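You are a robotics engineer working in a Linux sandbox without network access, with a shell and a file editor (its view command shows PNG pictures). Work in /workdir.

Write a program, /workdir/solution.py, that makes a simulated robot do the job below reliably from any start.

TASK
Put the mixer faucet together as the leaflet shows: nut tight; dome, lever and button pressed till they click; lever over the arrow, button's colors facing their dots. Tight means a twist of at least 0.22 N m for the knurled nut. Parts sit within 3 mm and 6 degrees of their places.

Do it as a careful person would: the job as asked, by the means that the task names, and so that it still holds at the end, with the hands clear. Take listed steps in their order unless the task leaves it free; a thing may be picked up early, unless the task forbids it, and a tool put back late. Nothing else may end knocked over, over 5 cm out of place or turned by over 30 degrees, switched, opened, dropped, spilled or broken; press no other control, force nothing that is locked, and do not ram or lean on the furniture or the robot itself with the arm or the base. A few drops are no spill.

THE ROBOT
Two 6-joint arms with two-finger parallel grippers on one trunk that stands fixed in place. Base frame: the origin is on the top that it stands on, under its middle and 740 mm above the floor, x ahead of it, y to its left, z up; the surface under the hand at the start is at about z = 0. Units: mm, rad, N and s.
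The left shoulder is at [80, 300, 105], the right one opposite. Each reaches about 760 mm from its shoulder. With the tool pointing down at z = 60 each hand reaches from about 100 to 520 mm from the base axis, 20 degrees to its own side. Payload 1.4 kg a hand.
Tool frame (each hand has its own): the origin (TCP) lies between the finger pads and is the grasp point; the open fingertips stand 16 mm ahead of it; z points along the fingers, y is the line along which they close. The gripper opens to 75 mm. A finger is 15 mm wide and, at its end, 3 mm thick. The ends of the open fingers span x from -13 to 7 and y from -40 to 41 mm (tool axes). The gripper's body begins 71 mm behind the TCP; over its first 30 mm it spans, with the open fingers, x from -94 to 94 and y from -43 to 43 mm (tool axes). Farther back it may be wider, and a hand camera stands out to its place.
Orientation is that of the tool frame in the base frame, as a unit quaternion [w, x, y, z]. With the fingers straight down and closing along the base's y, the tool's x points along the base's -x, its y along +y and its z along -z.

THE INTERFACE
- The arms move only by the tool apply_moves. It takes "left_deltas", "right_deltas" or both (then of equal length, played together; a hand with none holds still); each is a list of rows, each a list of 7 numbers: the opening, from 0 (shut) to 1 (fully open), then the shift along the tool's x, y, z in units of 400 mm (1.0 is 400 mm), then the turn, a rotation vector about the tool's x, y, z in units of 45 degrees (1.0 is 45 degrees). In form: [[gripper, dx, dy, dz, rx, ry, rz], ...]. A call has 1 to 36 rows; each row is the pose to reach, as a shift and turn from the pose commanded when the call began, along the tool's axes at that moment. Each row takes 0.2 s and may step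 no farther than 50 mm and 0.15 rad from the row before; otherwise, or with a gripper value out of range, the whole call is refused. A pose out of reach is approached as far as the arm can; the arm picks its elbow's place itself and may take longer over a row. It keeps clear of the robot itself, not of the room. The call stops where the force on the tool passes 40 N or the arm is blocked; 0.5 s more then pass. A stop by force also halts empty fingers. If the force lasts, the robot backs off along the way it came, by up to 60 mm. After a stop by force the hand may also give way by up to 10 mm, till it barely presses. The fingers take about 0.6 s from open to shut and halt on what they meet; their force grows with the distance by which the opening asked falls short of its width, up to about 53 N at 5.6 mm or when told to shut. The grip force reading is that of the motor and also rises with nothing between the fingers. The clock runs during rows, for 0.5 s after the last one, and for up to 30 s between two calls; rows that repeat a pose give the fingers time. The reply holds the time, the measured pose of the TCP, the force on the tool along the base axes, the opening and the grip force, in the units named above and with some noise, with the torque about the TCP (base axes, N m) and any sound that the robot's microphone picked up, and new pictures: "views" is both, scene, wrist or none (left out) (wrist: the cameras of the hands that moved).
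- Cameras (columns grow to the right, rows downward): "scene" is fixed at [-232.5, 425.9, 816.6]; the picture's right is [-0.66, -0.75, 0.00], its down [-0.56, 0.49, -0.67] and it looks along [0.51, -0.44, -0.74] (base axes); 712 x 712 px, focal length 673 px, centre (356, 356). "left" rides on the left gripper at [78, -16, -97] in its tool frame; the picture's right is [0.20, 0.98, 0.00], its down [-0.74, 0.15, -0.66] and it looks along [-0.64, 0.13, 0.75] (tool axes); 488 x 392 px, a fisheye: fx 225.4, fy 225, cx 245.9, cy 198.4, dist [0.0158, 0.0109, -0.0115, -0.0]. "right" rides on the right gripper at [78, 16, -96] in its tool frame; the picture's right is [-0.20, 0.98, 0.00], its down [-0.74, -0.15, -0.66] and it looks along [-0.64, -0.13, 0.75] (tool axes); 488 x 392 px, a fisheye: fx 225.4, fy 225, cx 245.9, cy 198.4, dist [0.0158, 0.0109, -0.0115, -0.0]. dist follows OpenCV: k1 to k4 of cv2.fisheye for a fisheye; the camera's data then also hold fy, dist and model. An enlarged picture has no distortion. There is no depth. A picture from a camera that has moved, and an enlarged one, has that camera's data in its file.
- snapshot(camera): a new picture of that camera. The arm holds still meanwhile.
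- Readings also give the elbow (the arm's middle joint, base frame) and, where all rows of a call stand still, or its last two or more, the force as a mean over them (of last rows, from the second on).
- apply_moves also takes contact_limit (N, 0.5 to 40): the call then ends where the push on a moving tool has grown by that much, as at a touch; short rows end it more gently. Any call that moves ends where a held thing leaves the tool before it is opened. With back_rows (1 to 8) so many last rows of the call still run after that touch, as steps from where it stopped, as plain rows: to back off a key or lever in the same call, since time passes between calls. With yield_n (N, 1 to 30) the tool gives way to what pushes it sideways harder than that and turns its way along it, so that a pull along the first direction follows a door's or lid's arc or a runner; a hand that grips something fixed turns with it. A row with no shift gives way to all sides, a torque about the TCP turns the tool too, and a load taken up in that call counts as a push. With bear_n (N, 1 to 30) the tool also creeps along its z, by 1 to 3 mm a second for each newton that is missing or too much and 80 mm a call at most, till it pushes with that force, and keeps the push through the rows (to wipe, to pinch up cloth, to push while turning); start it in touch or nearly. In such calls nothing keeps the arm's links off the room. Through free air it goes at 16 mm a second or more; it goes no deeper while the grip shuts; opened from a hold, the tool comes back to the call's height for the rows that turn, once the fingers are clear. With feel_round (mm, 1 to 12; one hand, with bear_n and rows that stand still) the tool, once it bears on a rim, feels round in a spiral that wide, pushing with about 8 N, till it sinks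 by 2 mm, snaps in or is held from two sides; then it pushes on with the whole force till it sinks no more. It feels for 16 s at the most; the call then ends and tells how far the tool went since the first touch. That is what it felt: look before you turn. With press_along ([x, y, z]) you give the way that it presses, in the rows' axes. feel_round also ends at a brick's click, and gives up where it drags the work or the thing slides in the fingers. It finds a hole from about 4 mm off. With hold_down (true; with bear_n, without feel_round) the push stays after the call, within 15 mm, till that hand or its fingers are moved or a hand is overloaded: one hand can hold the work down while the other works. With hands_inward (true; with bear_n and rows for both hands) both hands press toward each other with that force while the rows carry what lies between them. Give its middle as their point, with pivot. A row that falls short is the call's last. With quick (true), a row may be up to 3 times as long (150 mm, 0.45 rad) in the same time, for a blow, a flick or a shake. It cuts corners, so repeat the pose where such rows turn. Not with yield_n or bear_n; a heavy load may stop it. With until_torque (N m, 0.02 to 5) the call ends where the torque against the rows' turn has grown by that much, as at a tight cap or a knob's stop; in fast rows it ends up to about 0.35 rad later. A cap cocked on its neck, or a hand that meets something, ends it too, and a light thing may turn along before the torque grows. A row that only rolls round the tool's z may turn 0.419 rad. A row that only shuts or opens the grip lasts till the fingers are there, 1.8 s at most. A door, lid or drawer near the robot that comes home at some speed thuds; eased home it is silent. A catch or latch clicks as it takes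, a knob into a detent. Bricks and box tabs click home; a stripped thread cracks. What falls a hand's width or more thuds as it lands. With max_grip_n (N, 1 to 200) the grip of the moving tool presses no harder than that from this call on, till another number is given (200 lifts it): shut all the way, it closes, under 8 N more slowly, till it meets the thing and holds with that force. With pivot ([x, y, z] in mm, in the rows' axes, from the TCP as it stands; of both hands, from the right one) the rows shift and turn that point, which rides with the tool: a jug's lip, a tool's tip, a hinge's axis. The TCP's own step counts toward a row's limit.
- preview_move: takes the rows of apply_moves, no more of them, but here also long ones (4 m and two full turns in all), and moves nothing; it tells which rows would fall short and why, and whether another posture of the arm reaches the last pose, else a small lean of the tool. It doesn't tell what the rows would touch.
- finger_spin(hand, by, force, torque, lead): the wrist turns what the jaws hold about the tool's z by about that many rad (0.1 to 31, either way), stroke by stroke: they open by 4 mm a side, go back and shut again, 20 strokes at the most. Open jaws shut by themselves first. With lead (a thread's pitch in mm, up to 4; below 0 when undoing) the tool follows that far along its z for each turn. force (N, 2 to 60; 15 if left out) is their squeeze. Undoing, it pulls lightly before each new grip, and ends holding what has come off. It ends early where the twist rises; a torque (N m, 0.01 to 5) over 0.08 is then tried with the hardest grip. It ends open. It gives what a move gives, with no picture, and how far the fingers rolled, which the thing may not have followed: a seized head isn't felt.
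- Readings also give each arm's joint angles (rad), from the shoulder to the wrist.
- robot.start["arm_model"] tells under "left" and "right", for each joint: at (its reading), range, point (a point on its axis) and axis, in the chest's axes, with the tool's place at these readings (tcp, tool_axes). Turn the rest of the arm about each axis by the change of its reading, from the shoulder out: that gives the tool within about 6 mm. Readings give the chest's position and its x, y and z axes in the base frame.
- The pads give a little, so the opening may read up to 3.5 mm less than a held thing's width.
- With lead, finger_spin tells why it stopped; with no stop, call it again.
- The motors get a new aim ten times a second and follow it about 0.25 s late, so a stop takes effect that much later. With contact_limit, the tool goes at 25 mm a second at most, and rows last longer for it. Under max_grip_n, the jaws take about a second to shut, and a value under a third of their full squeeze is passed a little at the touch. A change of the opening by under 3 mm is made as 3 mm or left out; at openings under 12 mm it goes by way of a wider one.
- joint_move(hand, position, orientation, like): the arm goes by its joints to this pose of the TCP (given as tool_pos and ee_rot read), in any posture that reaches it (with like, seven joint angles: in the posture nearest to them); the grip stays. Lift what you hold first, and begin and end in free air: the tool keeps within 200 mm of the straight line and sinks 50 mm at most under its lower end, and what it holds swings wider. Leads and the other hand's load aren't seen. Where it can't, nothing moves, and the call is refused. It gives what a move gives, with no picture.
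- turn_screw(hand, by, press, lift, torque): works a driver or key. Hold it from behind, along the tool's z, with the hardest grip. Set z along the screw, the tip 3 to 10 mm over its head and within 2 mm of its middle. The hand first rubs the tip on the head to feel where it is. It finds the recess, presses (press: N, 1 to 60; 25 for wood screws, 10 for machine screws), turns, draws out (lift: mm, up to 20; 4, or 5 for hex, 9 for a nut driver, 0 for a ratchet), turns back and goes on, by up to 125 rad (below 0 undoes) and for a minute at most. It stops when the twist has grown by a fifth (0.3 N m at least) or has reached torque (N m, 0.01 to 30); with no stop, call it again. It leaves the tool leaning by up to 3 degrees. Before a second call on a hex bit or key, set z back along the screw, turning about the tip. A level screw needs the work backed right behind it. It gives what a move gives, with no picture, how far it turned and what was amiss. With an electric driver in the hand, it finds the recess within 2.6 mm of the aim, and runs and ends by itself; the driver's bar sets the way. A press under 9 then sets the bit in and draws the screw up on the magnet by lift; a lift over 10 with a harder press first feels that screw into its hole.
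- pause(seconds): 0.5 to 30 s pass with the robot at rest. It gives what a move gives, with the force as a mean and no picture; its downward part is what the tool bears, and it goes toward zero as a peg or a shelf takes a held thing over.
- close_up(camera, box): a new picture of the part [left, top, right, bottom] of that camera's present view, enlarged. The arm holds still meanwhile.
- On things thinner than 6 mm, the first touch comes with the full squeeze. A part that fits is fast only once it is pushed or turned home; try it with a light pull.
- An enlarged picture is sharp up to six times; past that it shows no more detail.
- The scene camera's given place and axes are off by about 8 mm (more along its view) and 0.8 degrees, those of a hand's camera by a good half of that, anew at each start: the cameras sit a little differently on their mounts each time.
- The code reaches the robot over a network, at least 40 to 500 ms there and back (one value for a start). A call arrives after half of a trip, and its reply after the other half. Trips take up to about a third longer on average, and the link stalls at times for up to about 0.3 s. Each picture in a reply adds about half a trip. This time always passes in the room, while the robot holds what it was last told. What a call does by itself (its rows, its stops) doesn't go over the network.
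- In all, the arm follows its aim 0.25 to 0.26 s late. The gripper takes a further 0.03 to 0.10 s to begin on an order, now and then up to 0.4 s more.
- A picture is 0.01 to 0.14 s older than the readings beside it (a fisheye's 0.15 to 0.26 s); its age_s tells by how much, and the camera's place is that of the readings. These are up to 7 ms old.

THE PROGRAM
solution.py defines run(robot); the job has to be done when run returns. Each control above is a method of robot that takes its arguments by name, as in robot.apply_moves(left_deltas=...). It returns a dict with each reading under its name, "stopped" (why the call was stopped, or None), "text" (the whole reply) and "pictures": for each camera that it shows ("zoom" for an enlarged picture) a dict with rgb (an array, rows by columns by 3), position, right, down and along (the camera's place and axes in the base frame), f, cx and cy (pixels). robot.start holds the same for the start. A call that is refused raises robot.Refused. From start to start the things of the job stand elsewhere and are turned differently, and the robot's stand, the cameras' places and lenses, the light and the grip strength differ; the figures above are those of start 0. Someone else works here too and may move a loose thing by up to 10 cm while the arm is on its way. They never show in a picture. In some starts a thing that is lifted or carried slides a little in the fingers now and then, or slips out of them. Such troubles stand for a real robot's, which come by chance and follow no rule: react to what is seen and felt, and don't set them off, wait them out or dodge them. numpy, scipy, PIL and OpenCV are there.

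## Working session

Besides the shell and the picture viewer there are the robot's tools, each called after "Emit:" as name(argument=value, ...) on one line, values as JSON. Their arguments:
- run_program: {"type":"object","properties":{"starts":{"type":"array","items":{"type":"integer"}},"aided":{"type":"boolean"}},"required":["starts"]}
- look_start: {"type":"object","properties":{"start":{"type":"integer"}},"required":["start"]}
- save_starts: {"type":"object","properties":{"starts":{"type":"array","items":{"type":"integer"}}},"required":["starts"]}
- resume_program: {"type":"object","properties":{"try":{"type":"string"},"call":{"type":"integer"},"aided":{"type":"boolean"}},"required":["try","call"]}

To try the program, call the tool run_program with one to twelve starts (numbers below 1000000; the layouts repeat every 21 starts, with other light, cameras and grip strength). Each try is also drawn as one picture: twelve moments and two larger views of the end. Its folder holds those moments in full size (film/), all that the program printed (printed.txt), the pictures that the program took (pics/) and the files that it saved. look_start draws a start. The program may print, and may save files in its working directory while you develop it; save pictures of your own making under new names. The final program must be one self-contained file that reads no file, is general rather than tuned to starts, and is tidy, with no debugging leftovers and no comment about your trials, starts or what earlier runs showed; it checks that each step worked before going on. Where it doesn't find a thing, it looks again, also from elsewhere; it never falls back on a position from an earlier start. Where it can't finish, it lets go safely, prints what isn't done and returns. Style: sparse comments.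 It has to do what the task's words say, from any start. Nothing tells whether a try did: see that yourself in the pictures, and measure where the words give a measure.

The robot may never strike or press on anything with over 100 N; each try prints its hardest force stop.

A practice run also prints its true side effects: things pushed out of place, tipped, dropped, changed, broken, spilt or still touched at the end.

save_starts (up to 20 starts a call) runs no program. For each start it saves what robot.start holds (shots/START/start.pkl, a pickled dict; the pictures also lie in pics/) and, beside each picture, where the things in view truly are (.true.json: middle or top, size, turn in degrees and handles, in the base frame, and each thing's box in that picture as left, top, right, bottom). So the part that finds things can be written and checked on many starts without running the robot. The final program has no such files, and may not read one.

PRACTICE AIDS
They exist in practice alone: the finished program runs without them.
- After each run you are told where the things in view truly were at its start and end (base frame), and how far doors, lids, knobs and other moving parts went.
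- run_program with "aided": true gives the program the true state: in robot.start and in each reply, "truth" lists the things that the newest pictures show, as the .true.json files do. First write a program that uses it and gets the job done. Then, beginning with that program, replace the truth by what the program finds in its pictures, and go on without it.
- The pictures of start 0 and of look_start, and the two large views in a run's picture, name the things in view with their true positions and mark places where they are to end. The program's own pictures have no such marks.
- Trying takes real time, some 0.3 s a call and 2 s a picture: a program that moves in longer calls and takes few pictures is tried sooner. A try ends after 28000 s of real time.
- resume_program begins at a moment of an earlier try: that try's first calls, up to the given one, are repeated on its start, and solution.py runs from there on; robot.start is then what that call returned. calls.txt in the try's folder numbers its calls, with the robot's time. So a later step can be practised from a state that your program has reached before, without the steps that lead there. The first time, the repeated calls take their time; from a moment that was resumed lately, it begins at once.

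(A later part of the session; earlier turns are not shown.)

Emit:
run_program(starts=[0,21,42], aided=true)

```text
start 0: the program ran to its end; ended at 52 s after 57 calls; force stops 0; side effects: none; picture: runs/013_start0/film.png
truly, at the start (base frame, mm): foot ring middle [277.0, 218.0, 10.0], turned -98.0 degrees; glide ring middle [275.0, 394.0, 15.0], turned -94.0 degrees; glide ring middle [269.0, 307.0, 15.0], turned -94.0 degrees; swivel spout middle [354.0, 316.0, 57.0], turned 176.0 degrees; valve cartridge middle [352.0, -236.0, 42.0], turned -66.0 degrees; knurled nut middle [370.0, -310.0, 18.0], turned -92.0 degrees; dome cover middle [367.0, -398.0, 13.0], turned -92.0 degrees; faucet lever middle [253.0, -414.0, 11.0], turned 70.0 degrees; hot and cold button middle [299.0, -345.0, 11.0], turned -63.0 degrees; parts tray middle [311.0, 304.0, 37.0], turned -94.0 degrees; parts tray middle [328.0, -309.0, 11.0], turned -92.0 degrees; faucet block middle [315.0, -13.0, 61.0], turned -90.0 degrees; leaflet middle [572.0, -23.0, 133.0], turned -80.0 degrees
truly, at the end (base frame, mm): foot ring middle [277.0, 218.0, 10.0], turned -98.0 degrees; glide ring middle [275.0, 394.0, 15.0], turned -94.0 degrees; glide ring middle [269.0, 307.0, 15.0], turned -94.0 degrees; swivel spout middle [354.0, 316.0, 57.0], turned 176.0 degrees; valve cartridge middle [352.0, -236.0, 42.0], turned -66.0 degrees; knurled nut middle [370.0, -310.0, 18.0], turned -92.0 degrees; dome cover middle [367.0, -398.0, 13.0], turned -92.0 degrees; faucet lever middle [253.0, -414.0, 11.0], turned 70.0 degrees; hot and cold button middle [299.0, -345.0, 11.0], turned -63.0 degrees; parts tray middle [311.0, 304.0, 37.0], turned -94.0 degrees; faucet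 block middle [315.0, -13.0, 61.0], turned -90.0 degrees; leaflet middle [572.0, -23.0, 133.0], turned -80.0 degrees; parts tray middle [328.0, -309.0, 11.0], turned -92.0 degrees
repeat [ 0.5 -0.6 -3.2] [-0.43  0.8  -0.81] 5.4
repeat [ 0.3  0.2 -2.2] [-0.22  0.52 -0.6 ] 7.3
repeat [ 0.  -0.3 -0.8] [-0.22  0.52 -0.6 ] 9.3
repeat [ 0.1  0.8 -2.3] [-0.3   0.6  -0.48] 11.3
repeat [ 1.2  0.7 -3.9] [-0.42  0.72 -0.6 ] 13.2
repeat [ 0.5  0.  -3.1] [-0.46  0.68 -0.5 ] 15.4
repeat [-0.3  0.5 -4.2] [-0.46  0.68 -0.38] 17.4
repeat [ 0.4  1.6 -4.2] [-0.38  0.6  -0.32] 19.3
0.1 start [-0.1  0.8 -4.5] [-0.42  0.64 -0.32] 21.3
0.1 [-0.4  0.7 -4.3] [-0.42  0.64 -0.32] 22.1
0.1 [-0.4  0.7 -4.2] [-0.42  0.64 -0.32] 22.9
0.1 [-0.4  0.7 -4.1] [-0.42  0.64 -0.32] 23.6
0.1 [-0.1  0.4 -3.9] [-0.42  0.64 -0.38] 24.4
0.1 [-0.1  0.4 -3.8] [-0.42  0.64 -0.38] 25.2
0.1 [-0.1  0.4 -3.7] [-0.42  0.64 -0.38] 26.0
0.1 [ 0.2  0.1 -3.7] [-0.42  0.64 -0.5 ] 26.8
0.1 [-0.1  0.3 -3.5] [-0.42  0.64 -0.38] 27.6
0.1 [-0.3  0.6 -3.4] [-0.42  0.64 -0.32] 28.4
0.1 [-0.3  0.6 -3.3] [-0.42  0.64 -0.32] 29.1
0.4 start [ 0.8  1.4 -3.4] [-0.5   0.72 -0.38] 31.1
0.4 [ 0.8  1.3 -3. ] [-0.54  0.76 -0.38] 31.9
0.4 [ 0.8  1.3 -2.6] [-0.54  0.76 -0.38] 32.7
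0.4 [ 0.1  1.7 -1.2] [-0.22  0.44 -0.32] 33.5
0.4 [ 0.6  1.3 -2.5] [-0.26  0.48 -0.38] 34.2
0.4 [ 0.6  1.2 -2.1] [-0.26  0.48 -0.38] 35.1
0.4 [ 0.6  0.7 -2.5] [-0.26  0.48 -0.5 ] 35.9
0.4 [ 0.3  1.2 -2.8] [-0.22  0.44 -0.32] 36.7
0.4 [ 0.5  0.9 -2.5] [-0.22  0.44 -0.38] 37.5
0.4 [ 0.5  0.9 -2.1] [-0.22  0.44 -0.38] 38.3
0.4 [ 0.2  1.5 -2.4] [-0.26  0.48 -0.32] 39.1
0.4 [ 0.2  1.5 -2. ] [-0.26  0.48 -0.32] 39.8
0.4 [-0.2  1.1 -2.4] [-0.26  0.48 -0.32] 40.6
0.9 start [ 0.7  2.  -3.5] [-0.46  0.68 -0.32] 42.6
0.9 [ 1.   2.2 -3.2] [-0.42  0.64 -0.32] 43.4
0.9 [ 0.5  1.7 -2.1] [-0.3   0.52 -0.32] 44.2
0.9 [-0.1  1.5 -2.7] [-0.26  0.48 -0.21] 45.0
0.9 [-0.1  1.4 -1.8] [-0.26  0.48 -0.21] 45.7
0.9 [ 0.3  1.4 -2.7] [-0.3   0.52 -0.32] 46.5
0.9 [-0.4  1.1 -2.8] [-0.26  0.48 -0.32] 47.3
0.9 [-0.   1.  -2.5] [-0.26  0.48 -0.32] 48.1
0.9 [ 0.5  1.1 -2.7] [-0.34  0.56 -0.38] 48.9
0.9 [ 0.1  0.2 -2.6] [-0.26  0.48 -0.38] 49.6
0.9 [-0.4  0.8 -2.8] [-0.26  0.48 -0.32] 50.4
0.9 [-0.2  0.7 -1.9] [-0.26  0.48 -0.38] 51.2
0.9 [ 0.3  0.8 -1.7] [-0.26  0.48 -0.38] 52.0

start 21: the program ran to its end; ended at 73 s after 53 calls; force stops 0; side effects: none; picture: runs/013_start21/film.png
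truly, at the start (base frame, mm): foot ring middle [277.0, 218.0, 10.0], turned -98.0 degrees; glide ring middle [275.0, 394.0, 15.0], turned -94.0 degrees; glide ring middle [269.0, 307.0, 15.0], turned -94.0 degrees; swivel spout middle [354.0, 316.0, 57.0], turned 176.0 degrees; valve cartridge middle [352.0, -236.0, 42.0], turned -66.0 degrees; knurled nut middle [370.0, -310.0, 18.0], turned -92.0 degrees; dome cover middle [367.0, -398.0, 13.0], turned -92.0 degrees; faucet lever middle [253.0, -414.0, 11.0], turned 70.0 degrees; hot and cold button middle [299.0, -345.0, 11.0], turned -63.0 degrees; parts tray middle [311.0, 304.0, 37.0], turned -94.0 degrees; parts tray middle [328.0, -309.0, 11.0], turned -92.0 degrees; faucet block middle [315.0, -13.0, 61.0], turned -90.0 degrees; leaflet middle [572.0, -23.0, 133.0], turned -80.0 degrees
truly, at the end (base frame, mm): foot ring middle [277.0, 218.0, 10.0], turned -98.0 degrees; glide ring middle [275.0, 394.0, 15.0], turned -94.0 degrees; glide ring middle [269.0, 307.0, 15.0], turned -94.0 degrees; swivel spout middle [354.0, 316.0, 57.0], turned 176.0 degrees; valve cartridge middle [352.0, -236.0, 42.0], turned -66.0 degrees; knurled nut middle [370.0, -310.0, 18.0], turned -92.0 degrees; dome cover middle [367.0, -398.0, 13.0], turned -92.0 degrees; faucet lever middle [253.0, -414.0, 11.0], turned 70.0 degrees; hot and cold button middle [299.0, -345.0, 11.0], turned -63.0 degrees; parts tray middle [311.0, 304.0, 37.0], turned -94.0 degrees; faucet block middle [315.0, -13.0, 61.0], turned -90.0 degrees; leaflet middle [572.0, -23.0, 133.0], turned -80.0 degrees; parts tray middle [328.0, -309.0, 11.0], turned -92.0 degrees
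2 start [ 1.  -0.  -3.7] [-0.55  0.84 -0.46] 5.3
2 [ 1.3  0.6 -2.6] [-0.63  0.92 -0.46] 6.1
2 [ 1.   0.4 -1.3] [-0.36  0.61 -0.4 ] 6.9
2 [ 1.2 -0.2 -1.9] [-0.36  0.61 -0.4 ] 7.7
2 [ 1.3  0.3 -1.5] [-0.44  0.7  -0.4 ] 8.5
2 [ 1.  -0.  -2.1] [-0.44  0.7  -0.4 ] 9.2
2 [ 1.   0.2 -2.2] [-0.49  0.74 -0.29] 10.0
2 [ 0.6  0.3 -2. ] [-0.45  0.7  -0.29] 10.8
2 [ 1.   0.3 -1.8] [-0.45  0.7  -0.29] 11.6
2 [ 0.9  0.7 -1.4] [-0.53  0.78 -0.29] 12.4
2 [ 0.7  0.4 -1.5] [-0.36  0.61 -0.29] 13.3
2 [ 0.5  0.3 -1.6] [-0.32  0.57 -0.29] 14.1
2 [ 1.   0.4 -1.6] [-0.4   0.65 -0.29] 14.9
2 slow start [ 1.9  1.  -3.7] [-0.72  0.9  -0.19] 16.9
2 slow [ 1.1  0.5 -2.1] [-0.4   0.58 -0.19] 17.7
2 slow [ 1.6  0.8 -2.5] [-0.44  0.62 -0.19] 18.5
2 slow [ 1.7  0.8 -2.4] [-0.48  0.66 -0.3 ] 19.3
2 slow [ 1.1  0.6 -2. ] [-0.45  0.7  -0.29] 20.1
2 slow [ 1.4  0.9 -2.1] [-0.4   0.65 -0.29] 20.8
2 slow [ 1.5  1.2 -2.2] [-0.49  0.74 -0.29] 21.6
2 slow [ 1.3  0.4 -1.6] [-0.36  0.61 -0.29] 22.4
2 slow [ 1.5  0.7 -2.5] [-0.44  0.7  -0.4 ] 23.2
2 slow [ 1.8  0.7 -2.4] [-0.44  0.7  -0.4 ] 24.0
2 slow [ 1.6  0.8 -2.3] [-0.4   0.65 -0.29] 24.8
2 slow [ 1.6  0.9 -2. ] [-0.4   0.65 -0.4 ] 25.5
2 slow [ 1.3  1.2 -2.1] [-0.49  0.74 -0.29] 26.3
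2 rows5 start [ 2.   1.2 -3.9] [-0.64  0.82 -0.3 ] 28.3
2 rows5 [ 1.7  1.1 -1.6] [-0.44  0.62 -0.19] 29.8
2 rows5 [ 1.5  1.1 -1.8] [-0.36  0.54 -0.3 ] 31.4
2 rows5 [ 1.8  1.4 -2.2] [-0.48  0.66 -0.19] 33.0
2 rows5 [ 1.8  1.2 -2.2] [-0.48  0.66 -0.19] 34.6
2 rows5 [ 1.7  1.1 -2.7] [-0.48  0.66 -0.19] 36.2
2 rows5 [ 1.9  1.6 -2.4] [-0.56  0.74 -0.19] 37.8
2 rows5 [ 2.3  1.5 -2.1] [-0.44  0.62 -0.19] 39.4
2 rows5 [ 2.   1.7 -3.1] [-0.44  0.62 -0.19] 40.9
2 rows5 [ 1.4  1.3 -1.9] [-0.36  0.61 -0.29] 42.5
2 rows5 [ 2.2  1.5 -2.1] [-0.44  0.62 -0.3 ] 44.1
2 rows5 [ 1.6  1.4 -2.3] [-0.53  0.78 -0.29] 45.7
2 rows5 [ 2.3  1.1 -2.4] [-0.44  0.62 -0.3 ] 47.2
2 rows12 start [ 2.3  2.1 -3.4] [-0.6   0.78 -0.19] 49.2
2 rows12 [ 1.8  1.6 -2.6] [-0.48  0.66 -0.19] 52.2
2 rows12 [ 2.   1.2 -3. ] [-0.48  0.66 -0.19] 55.2
2 rows12 [ 2.3  1.5 -2.1] [-0.32  0.49 -0.19] 58.1
2 rows12 [ 2.   1.5 -2.7] [-0.52  0.7  -0.19] 61.1
2 rows12 [ 2.2  1.8 -2.9] [-0.48  0.66 -0.19] 64.1
2 rows12 [ 2.2  1.7 -2.7] [-0.48  0.66 -0.19] 67.1
2 rows12 [ 2.5  1.7 -3. ] [-0.48  0.66 -0.19] 70.1
2 rows12 [ 2.3  2.2 -2.5] [-0.48  0.66 -0.19] 73.1

start 42: the program ran to its end; ended at 56 s after 53 calls; force stops 0; side effects: none; picture: runs/013_start42/film.png
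truly, at the start (base frame, mm): foot ring middle [277.0, 218.0, 10.0], turned -98.0 degrees; glide ring middle [275.0, 394.0, 15.0], turned -94.0 degrees; glide ring middle [269.0, 307.0, 15.0], turned -94.0 degrees; swivel spout middle [354.0, 316.0, 57.0], turned 176.0 degrees; valve cartridge middle [352.0, -236.0, 42.0], turned -66.0 degrees; knurled nut middle [370.0, -310.0, 18.0], turned -92.0 degrees; dome cover middle [367.0, -398.0, 13.0], turned -92.0 degrees; faucet lever middle [253.0, -414.0, 11.0], turned 70.0 degrees; hot and cold button middle [299.0, -345.0, 11.0], turned -63.0 degrees; parts tray middle [311.0, 304.0, 37.0], turned -94.0 degrees; parts tray middle [328.0, -309.0, 11.0], turned -92.0 degrees; faucet block middle [315.0, -13.0, 61.0], turned -90.0 degrees; leaflet middle [572.0, -23.0, 133.0], turned -80.0 degrees
truly, at the end (base frame, mm): foot ring middle [277.0, 218.0, 10.0], turned -98.0 degrees; glide ring middle [275.0, 394.0, 15.0], turned -94.0 degrees; glide ring middle [269.0, 307.0, 15.0], turned -94.0 degrees; swivel spout middle [354.0, 316.0, 57.0], turned 176.0 degrees; valve cartridge middle [352.0, -236.0, 42.0], turned -66.0 degrees; knurled nut middle [370.0, -310.0, 18.0], turned -92.0 degrees; dome cover middle [367.0, -398.0, 13.0], turned -92.0 degrees; faucet lever middle [253.0, -414.0, 11.0], turned 70.0 degrees; hot and cold button middle [299.0, -345.0, 11.0], turned -63.0 degrees; parts tray middle [311.0, 304.0, 37.0], turned -94.0 degrees; faucet block middle [315.0, -13.0, 61.0], turned -90.0 degrees; parts tray middle [328.0, -309.0, 11.0], turned -92.0 degrees; leaflet middle [572.0, -23.0, 133.0], turned -80.0 degrees
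x .3 start [ 1.4  1.2 -3.9] [-0.63  1.   -0.7 ] 5.3
x .3 [ 1.1  1.2 -3.9] [-0.63  1.   -0.7 ] 6.1
x .3 [ 0.8  1.2 -3.9] [-0.63  1.   -0.7 ] 6.9
x .3 [ 0.8  0.9 -3.9] [-0.74  0.96 -0.61] 7.7
x .3 [ 0.5  0.8 -3.9] [-0.74  0.96 -0.61] 8.4
x .3 [ 0.2  0.8 -3.9] [-0.74  0.96 -0.61] 9.2
x .3 [-0.1  0.8 -3.9] [-0.74  0.96 -0.61] 10.0
x .3 [-0.4  0.8 -3.8] [-0.66  0.88 -0.61] 10.7
x .3 [-0.7  0.8 -3.8] [-0.66  0.88 -0.61] 11.5
x .3 [-0.9  0.4 -3.8] [-0.63  0.92 -0.46] 12.3
x .3 [-1.2  0.4 -3.8] [-0.7   0.85 -0.51] 13.1
x .3 [-1.3  0.3 -3.8] [-0.63  0.92 -0.57] 13.8
x .3 [-1.   0.  -3.7] [-0.65  0.9  -0.58] 14.6
x .3 [-1.4  0.1 -3.7] [-0.65  0.9  -0.52] 15.4
x .3 [-1.7  0.2 -3.7] [-0.65  0.9  -0.52] 16.1
x .3 [-1.7 -0.1 -3.7] [-0.72  0.82 -0.37] 16.9
x .3 [-1.8  0.2 -3.5] [-0.64  0.74 -0.37] 17.7
x .3 [-2.2  0.2 -3.5] [-0.64  0.74 -0.37] 18.5
x .3 [-2.   0.2 -3. ] [-0.52  0.62 -0.37] 19.2
x .3 [-2.3  0.2 -3. ] [-0.52  0.62 -0.37] 20.0
x .3 [-2.5  0.2 -2.9] [-0.52  0.62 -0.37] 20.8
x .3 [-2.8  0.2 -2.9] [-0.55  0.58 -0.27] 21.6
x .3 [-2.5  0.4 -2. ] [-0.39  0.42 -0.27] 22.5
x .3 [-2.8  0.4 -1.9] [-0.39  0.42 -0.39] 23.2
x .3 [-3.   0.4 -1.9] [-0.39  0.42 -0.39] 24.0
x 1.5 start [ 0.9  1.7 -3.6] [-0.6   0.78 -0.07] 25.9
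x 1.5 [ 0.3  1.1 -3.5] [-0.52  0.7  -0.19] 26.7
x 1.5 [-1.2  1.1 -3.5] [-0.52  0.7  -0.19] 27.5
x 1.5 [-2.   0.7 -3.9] [-0.56  0.66 -0.2 ] 28.3
x 1.5 [-2.3  0.3 -2.7] [-0.57  0.56 -0.22] 29.1
x 1.5 [-2.8 -0.5 -2.2] [-0.49  0.32 -0.25] 29.8
x 1.5 [-2.7 -0.5 -0.1] [-0.26 -0.02 -0.27] 30.6
x 1.5 [-3.1 -0.6  0.5] [-0.22 -0.06 -0.38] 31.4
x 1.5 [-2.7  0.2 -0. ] [-0.26 -0.02 -0.36] 32.1
x 1.5 [-3.3 -0.4 -0.3] [-0.38  0.02 -0.31] 32.9
x 1.5 [-3.  -0.9 -0.1] [-0.29 -0.05 -0.32] 33.7
x 1.5 [-2.8 -0.6 -0.1] [-0.32 -0.09 -0.39] 34.5
x 1.5 [-2.9 -0.7 -0. ] [-0.23 -0.09 -0.26] 35.2
x 1.5 [-3.  -0.5 -0.2] [-0.23 -0.09 -0.43] 36.0
x 1.5 [-2.7 -0.3 -0.3] [-0.25 -0.11 -0.37] 36.8
y 6 rows 8 start [ 1.1  0.8 -1.3] [-0.46  0.59  0.12] 38.8
y 6 rows 8 [-0.9  1.8 -2.2] [-0.34  0.47 -0.15] 40.9
y 6 rows 8 [ 0.   2.  -2.3] [-0.54  0.26 -0.28] 43.1
y 6 rows 8 [ 0.6  2.2 -2. ] [-0.62  0.33 -0.3 ] 45.3
y 6 rows 8 [ 0.8  2.3 -1.2] [-0.5   0.18 -0.32] 47.4
y 6 rows 8 [ 0.2  1.4 -2. ] [-0.57  0.24 -0.29] 49.6
y 6 rows 8 [ 1.2  1.4 -2. ] [-0.54  0.22 -0.33] 51.8
y 6 rows 8 [ 0.1  1.2 -2.8] [-0.56  0.31 -0.4 ] 54.0
y 6 rows 8 [ 1.2  2.7 -1.1] [-0.3  -0.13 -0.32] 56.1
```

```bash
cd /workdir; pr -m -t -w 200 runs/013_start0/printed.txt runs/013_start21/printed.txt runs/013_start42/printed.txt
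```

```text
repeat [ 0.5 -0.6 -3.2] [-0.43	0.8  -0.81] 5.4			   2 start [ 1.	 -0.  -3.7] [-0.55  0.84 -0.46] 5.3		      x .3 start [ 1.4	1.2 -3.9] [-0.63  1.   -0.7 ] 5.3
repeat [ 0.3  0.2 -2.2] [-0.22	0.52 -0.6 ] 7.3			   2 [ 1.3  0.6 -2.6] [-0.63  0.92 -0.46] 6.1			      x .3 [ 1.1  1.2 -3.9] [-0.63  1.	 -0.7 ] 6.1
repeat [ 0.  -0.3 -0.8] [-0.22	0.52 -0.6 ] 9.3			   2 [ 1.   0.4 -1.3] [-0.36  0.61 -0.4 ] 6.9			      x .3 [ 0.8  1.2 -3.9] [-0.63  1.	 -0.7 ] 6.9
repeat [ 0.1  0.8 -2.3] [-0.3	0.6  -0.48] 11.3		   2 [ 1.2 -0.2 -1.9] [-0.36  0.61 -0.4 ] 7.7			      x .3 [ 0.8  0.9 -3.9] [-0.74  0.96 -0.61] 7.7
repeat [ 1.2  0.7 -3.9] [-0.42	0.72 -0.6 ] 13.2		   2 [ 1.3  0.3 -1.5] [-0.44  0.7  -0.4 ] 8.5			      x .3 [ 0.5  0.8 -3.9] [-0.74  0.96 -0.61] 8.4
repeat [ 0.5  0.  -3.1] [-0.46	0.68 -0.5 ] 15.4		   2 [ 1.  -0.	-2.1] [-0.44  0.7  -0.4 ] 9.2			      x .3 [ 0.2  0.8 -3.9] [-0.74  0.96 -0.61] 9.2
repeat [-0.3  0.5 -4.2] [-0.46	0.68 -0.38] 17.4		   2 [ 1.   0.2 -2.2] [-0.49  0.74 -0.29] 10.0			      x .3 [-0.1  0.8 -3.9] [-0.74  0.96 -0.61] 10.0
repeat [ 0.4  1.6 -4.2] [-0.38	0.6  -0.32] 19.3		   2 [ 0.6  0.3 -2. ] [-0.45  0.7  -0.29] 10.8			      x .3 [-0.4  0.8 -3.8] [-0.66  0.88 -0.61] 10.7
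0.1 start [-0.1	 0.8 -4.5] [-0.42  0.64 -0.32] 21.3		   2 [ 1.   0.3 -1.8] [-0.45  0.7  -0.29] 11.6			      x .3 [-0.7  0.8 -3.8] [-0.66  0.88 -0.61] 11.5
0.1 [-0.4  0.7 -4.3] [-0.42  0.64 -0.32] 22.1			   2 [ 0.9  0.7 -1.4] [-0.53  0.78 -0.29] 12.4			      x .3 [-0.9  0.4 -3.8] [-0.63  0.92 -0.46] 12.3
0.1 [-0.4  0.7 -4.2] [-0.42  0.64 -0.32] 22.9			   2 [ 0.7  0.4 -1.5] [-0.36  0.61 -0.29] 13.3			      x .3 [-1.2  0.4 -3.8] [-0.7   0.85 -0.51] 13.1
0.1 [-0.4  0.7 -4.1] [-0.42  0.64 -0.32] 23.6			   2 [ 0.5  0.3 -1.6] [-0.32  0.57 -0.29] 14.1			      x .3 [-1.3  0.3 -3.8] [-0.63  0.92 -0.57] 13.8
0.1 [-0.1  0.4 -3.9] [-0.42  0.64 -0.38] 24.4			   2 [ 1.   0.4 -1.6] [-0.4   0.65 -0.29] 14.9			      x .3 [-1.	  0.  -3.7] [-0.65  0.9	 -0.58] 14.6
0.1 [-0.1  0.4 -3.8] [-0.42  0.64 -0.38] 25.2			   2 slow start [ 1.9  1.  -3.7] [-0.72	 0.9  -0.19] 16.9	      x .3 [-1.4  0.1 -3.7] [-0.65  0.9	 -0.52] 15.4
0.1 [-0.1  0.4 -3.7] [-0.42  0.64 -0.38] 26.0			   2 slow [ 1.1	 0.5 -2.1] [-0.4   0.58 -0.19] 17.7		      x .3 [-1.7  0.2 -3.7] [-0.65  0.9	 -0.52] 16.1
0.1 [ 0.2  0.1 -3.7] [-0.42  0.64 -0.5 ] 26.8			   2 slow [ 1.6	 0.8 -2.5] [-0.44  0.62 -0.19] 18.5		      x .3 [-1.7 -0.1 -3.7] [-0.72  0.82 -0.37] 16.9
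0.1 [-0.1  0.3 -3.5] [-0.42  0.64 -0.38] 27.6			   2 slow [ 1.7	 0.8 -2.4] [-0.48  0.66 -0.3 ] 19.3		      x .3 [-1.8  0.2 -3.5] [-0.64  0.74 -0.37] 17.7
0.1 [-0.3  0.6 -3.4] [-0.42  0.64 -0.32] 28.4			   2 slow [ 1.1	 0.6 -2. ] [-0.45  0.7	-0.29] 20.1		      x .3 [-2.2  0.2 -3.5] [-0.64  0.74 -0.37] 18.5
0.1 [-0.3  0.6 -3.3] [-0.42  0.64 -0.32] 29.1			   2 slow [ 1.4	 0.9 -2.1] [-0.4   0.65 -0.29] 20.8		      x .3 [-2.	  0.2 -3. ] [-0.52  0.62 -0.37] 19.2
0.4 start [ 0.8	 1.4 -3.4] [-0.5   0.72 -0.38] 31.1		   2 slow [ 1.5	 1.2 -2.2] [-0.49  0.74 -0.29] 21.6		      x .3 [-2.3  0.2 -3. ] [-0.52  0.62 -0.37] 20.0
0.4 [ 0.8  1.3 -3. ] [-0.54  0.76 -0.38] 31.9			   2 slow [ 1.3	 0.4 -1.6] [-0.36  0.61 -0.29] 22.4		      x .3 [-2.5  0.2 -2.9] [-0.52  0.62 -0.37] 20.8
0.4 [ 0.8  1.3 -2.6] [-0.54  0.76 -0.38] 32.7			   2 slow [ 1.5	 0.7 -2.5] [-0.44  0.7	-0.4 ] 23.2		      x .3 [-2.8  0.2 -2.9] [-0.55  0.58 -0.27] 21.6
0.4 [ 0.1  1.7 -1.2] [-0.22  0.44 -0.32] 33.5			   2 slow [ 1.8	 0.7 -2.4] [-0.44  0.7	-0.4 ] 24.0		      x .3 [-2.5  0.4 -2. ] [-0.39  0.42 -0.27] 22.5
0.4 [ 0.6  1.3 -2.5] [-0.26  0.48 -0.38] 34.2			   2 slow [ 1.6	 0.8 -2.3] [-0.4   0.65 -0.29] 24.8		      x .3 [-2.8  0.4 -1.9] [-0.39  0.42 -0.39] 23.2
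0.4 [ 0.6  1.2 -2.1] [-0.26  0.48 -0.38] 35.1			   2 slow [ 1.6	 0.9 -2. ] [-0.4   0.65 -0.4 ] 25.5		      x .3 [-3.	  0.4 -1.9] [-0.39  0.42 -0.39] 24.0
0.4 [ 0.6  0.7 -2.5] [-0.26  0.48 -0.5 ] 35.9			   2 slow [ 1.3	 1.2 -2.1] [-0.49  0.74 -0.29] 26.3		      x 1.5 start [ 0.9	 1.7 -3.6] [-0.6   0.78 -0.07] 25.9
0.4 [ 0.3  1.2 -2.8] [-0.22  0.44 -0.32] 36.7			   2 rows5 start [ 2.	1.2 -3.9] [-0.64  0.82 -0.3 ] 28.3	      x 1.5 [ 0.3  1.1 -3.5] [-0.52  0.7  -0.19] 26.7
0.4 [ 0.5  0.9 -2.5] [-0.22  0.44 -0.38] 37.5			   2 rows5 [ 1.7  1.1 -1.6] [-0.44  0.62 -0.19] 29.8		      x 1.5 [-1.2  1.1 -3.5] [-0.52  0.7  -0.19] 27.5
0.4 [ 0.5  0.9 -2.1] [-0.22  0.44 -0.38] 38.3			   2 rows5 [ 1.5  1.1 -1.8] [-0.36  0.54 -0.3 ] 31.4		      x 1.5 [-2.   0.7 -3.9] [-0.56  0.66 -0.2 ] 28.3
0.4 [ 0.2  1.5 -2.4] [-0.26  0.48 -0.32] 39.1			   2 rows5 [ 1.8  1.4 -2.2] [-0.48  0.66 -0.19] 33.0		      x 1.5 [-2.3  0.3 -2.7] [-0.57  0.56 -0.22] 29.1
0.4 [ 0.2  1.5 -2. ] [-0.26  0.48 -0.32] 39.8			   2 rows5 [ 1.8  1.2 -2.2] [-0.48  0.66 -0.19] 34.6		      x 1.5 [-2.8 -0.5 -2.2] [-0.49  0.32 -0.25] 29.8
0.4 [-0.2  1.1 -2.4] [-0.26  0.48 -0.32] 40.6			   2 rows5 [ 1.7  1.1 -2.7] [-0.48  0.66 -0.19] 36.2		      x 1.5 [-2.7 -0.5 -0.1] [-0.26 -0.02 -0.27] 30.6
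0.9 start [ 0.7	 2.  -3.5] [-0.46  0.68 -0.32] 42.6		   2 rows5 [ 1.9  1.6 -2.4] [-0.56  0.74 -0.19] 37.8		      x 1.5 [-3.1 -0.6	0.5] [-0.22 -0.06 -0.38] 31.4
0.9 [ 1.   2.2 -3.2] [-0.42  0.64 -0.32] 43.4			   2 rows5 [ 2.3  1.5 -2.1] [-0.44  0.62 -0.19] 39.4		      x 1.5 [-2.7  0.2 -0. ] [-0.26 -0.02 -0.36] 32.1
0.9 [ 0.5  1.7 -2.1] [-0.3   0.52 -0.32] 44.2			   2 rows5 [ 2.	  1.7 -3.1] [-0.44  0.62 -0.19] 40.9		      x 1.5 [-3.3 -0.4 -0.3] [-0.38  0.02 -0.31] 32.9
0.9 [-0.1  1.5 -2.7] [-0.26  0.48 -0.21] 45.0			   2 rows5 [ 1.4  1.3 -1.9] [-0.36  0.61 -0.29] 42.5		      x 1.5 [-3.  -0.9 -0.1] [-0.29 -0.05 -0.32] 33.7
0.9 [-0.1  1.4 -1.8] [-0.26  0.48 -0.21] 45.7			   2 rows5 [ 2.2  1.5 -2.1] [-0.44  0.62 -0.3 ] 44.1		      x 1.5 [-2.8 -0.6 -0.1] [-0.32 -0.09 -0.39] 34.5
0.9 [ 0.3  1.4 -2.7] [-0.3   0.52 -0.32] 46.5			   2 rows5 [ 1.6  1.4 -2.3] [-0.53  0.78 -0.29] 45.7		      x 1.5 [-2.9 -0.7 -0. ] [-0.23 -0.09 -0.26] 35.2
0.9 [-0.4  1.1 -2.8] [-0.26  0.48 -0.32] 47.3			   2 rows5 [ 2.3  1.1 -2.4] [-0.44  0.62 -0.3 ] 47.2		      x 1.5 [-3.  -0.5 -0.2] [-0.23 -0.09 -0.43] 36.0
0.9 [-0.   1.  -2.5] [-0.26  0.48 -0.32] 48.1			   2 rows12 start [ 2.3	 2.1 -3.4] [-0.6   0.78 -0.19] 49.2	      x 1.5 [-2.7 -0.3 -0.3] [-0.25 -0.11 -0.37] 36.8
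0.9 [ 0.5  1.1 -2.7] [-0.34  0.56 -0.38] 48.9			   2 rows12 [ 1.8  1.6 -2.6] [-0.48  0.66 -0.19] 52.2		      y 6 rows 8 start [ 1.1  0.8 -1.3] [-0.46	0.59  0.12] 38.8
0.9 [ 0.1  0.2 -2.6] [-0.26  0.48 -0.38] 49.6			   2 rows12 [ 2.   1.2 -3. ] [-0.48  0.66 -0.19] 55.2		      y 6 rows 8 [-0.9	1.8 -2.2] [-0.34  0.47 -0.15] 40.9
0.9 [-0.4  0.8 -2.8] [-0.26  0.48 -0.32] 50.4			   2 rows12 [ 2.3  1.5 -2.1] [-0.32  0.49 -0.19] 58.1		      y 6 rows 8 [ 0.	2.  -2.3] [-0.54  0.26 -0.28] 43.1
0.9 [-0.2  0.7 -1.9] [-0.26  0.48 -0.38] 51.2			   2 rows12 [ 2.   1.5 -2.7] [-0.52  0.7  -0.19] 61.1		      y 6 rows 8 [ 0.6	2.2 -2. ] [-0.62  0.33 -0.3 ] 45.3
0.9 [ 0.3  0.8 -1.7] [-0.26  0.48 -0.38] 52.0			   2 rows12 [ 2.2  1.8 -2.9] [-0.48  0.66 -0.19] 64.1		      y 6 rows 8 [ 0.8	2.3 -1.2] [-0.5	  0.18 -0.32] 47.4
								   2 rows12 [ 2.2  1.7 -2.7] [-0.48  0.66 -0.19] 67.1		      y 6 rows 8 [ 0.2	1.4 -2. ] [-0.57  0.24 -0.29] 49.6
								   2 rows12 [ 2.5  1.7 -3. ] [-0.48  0.66 -0.19] 70.1		      y 6 rows 8 [ 1.2	1.4 -2. ] [-0.54  0.22 -0.33] 51.8
								   2 rows12 [ 2.3  2.2 -2.5] [-0.48  0.66 -0.19] 73.1		      y 6 rows 8 [ 0.1	1.2 -2.8] [-0.56  0.31 -0.4 ] 54.0
								   								      y 6 rows 8 [ 1.2	2.7 -1.1] [-0.3	 -0.13 -0.32] 56.1
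```

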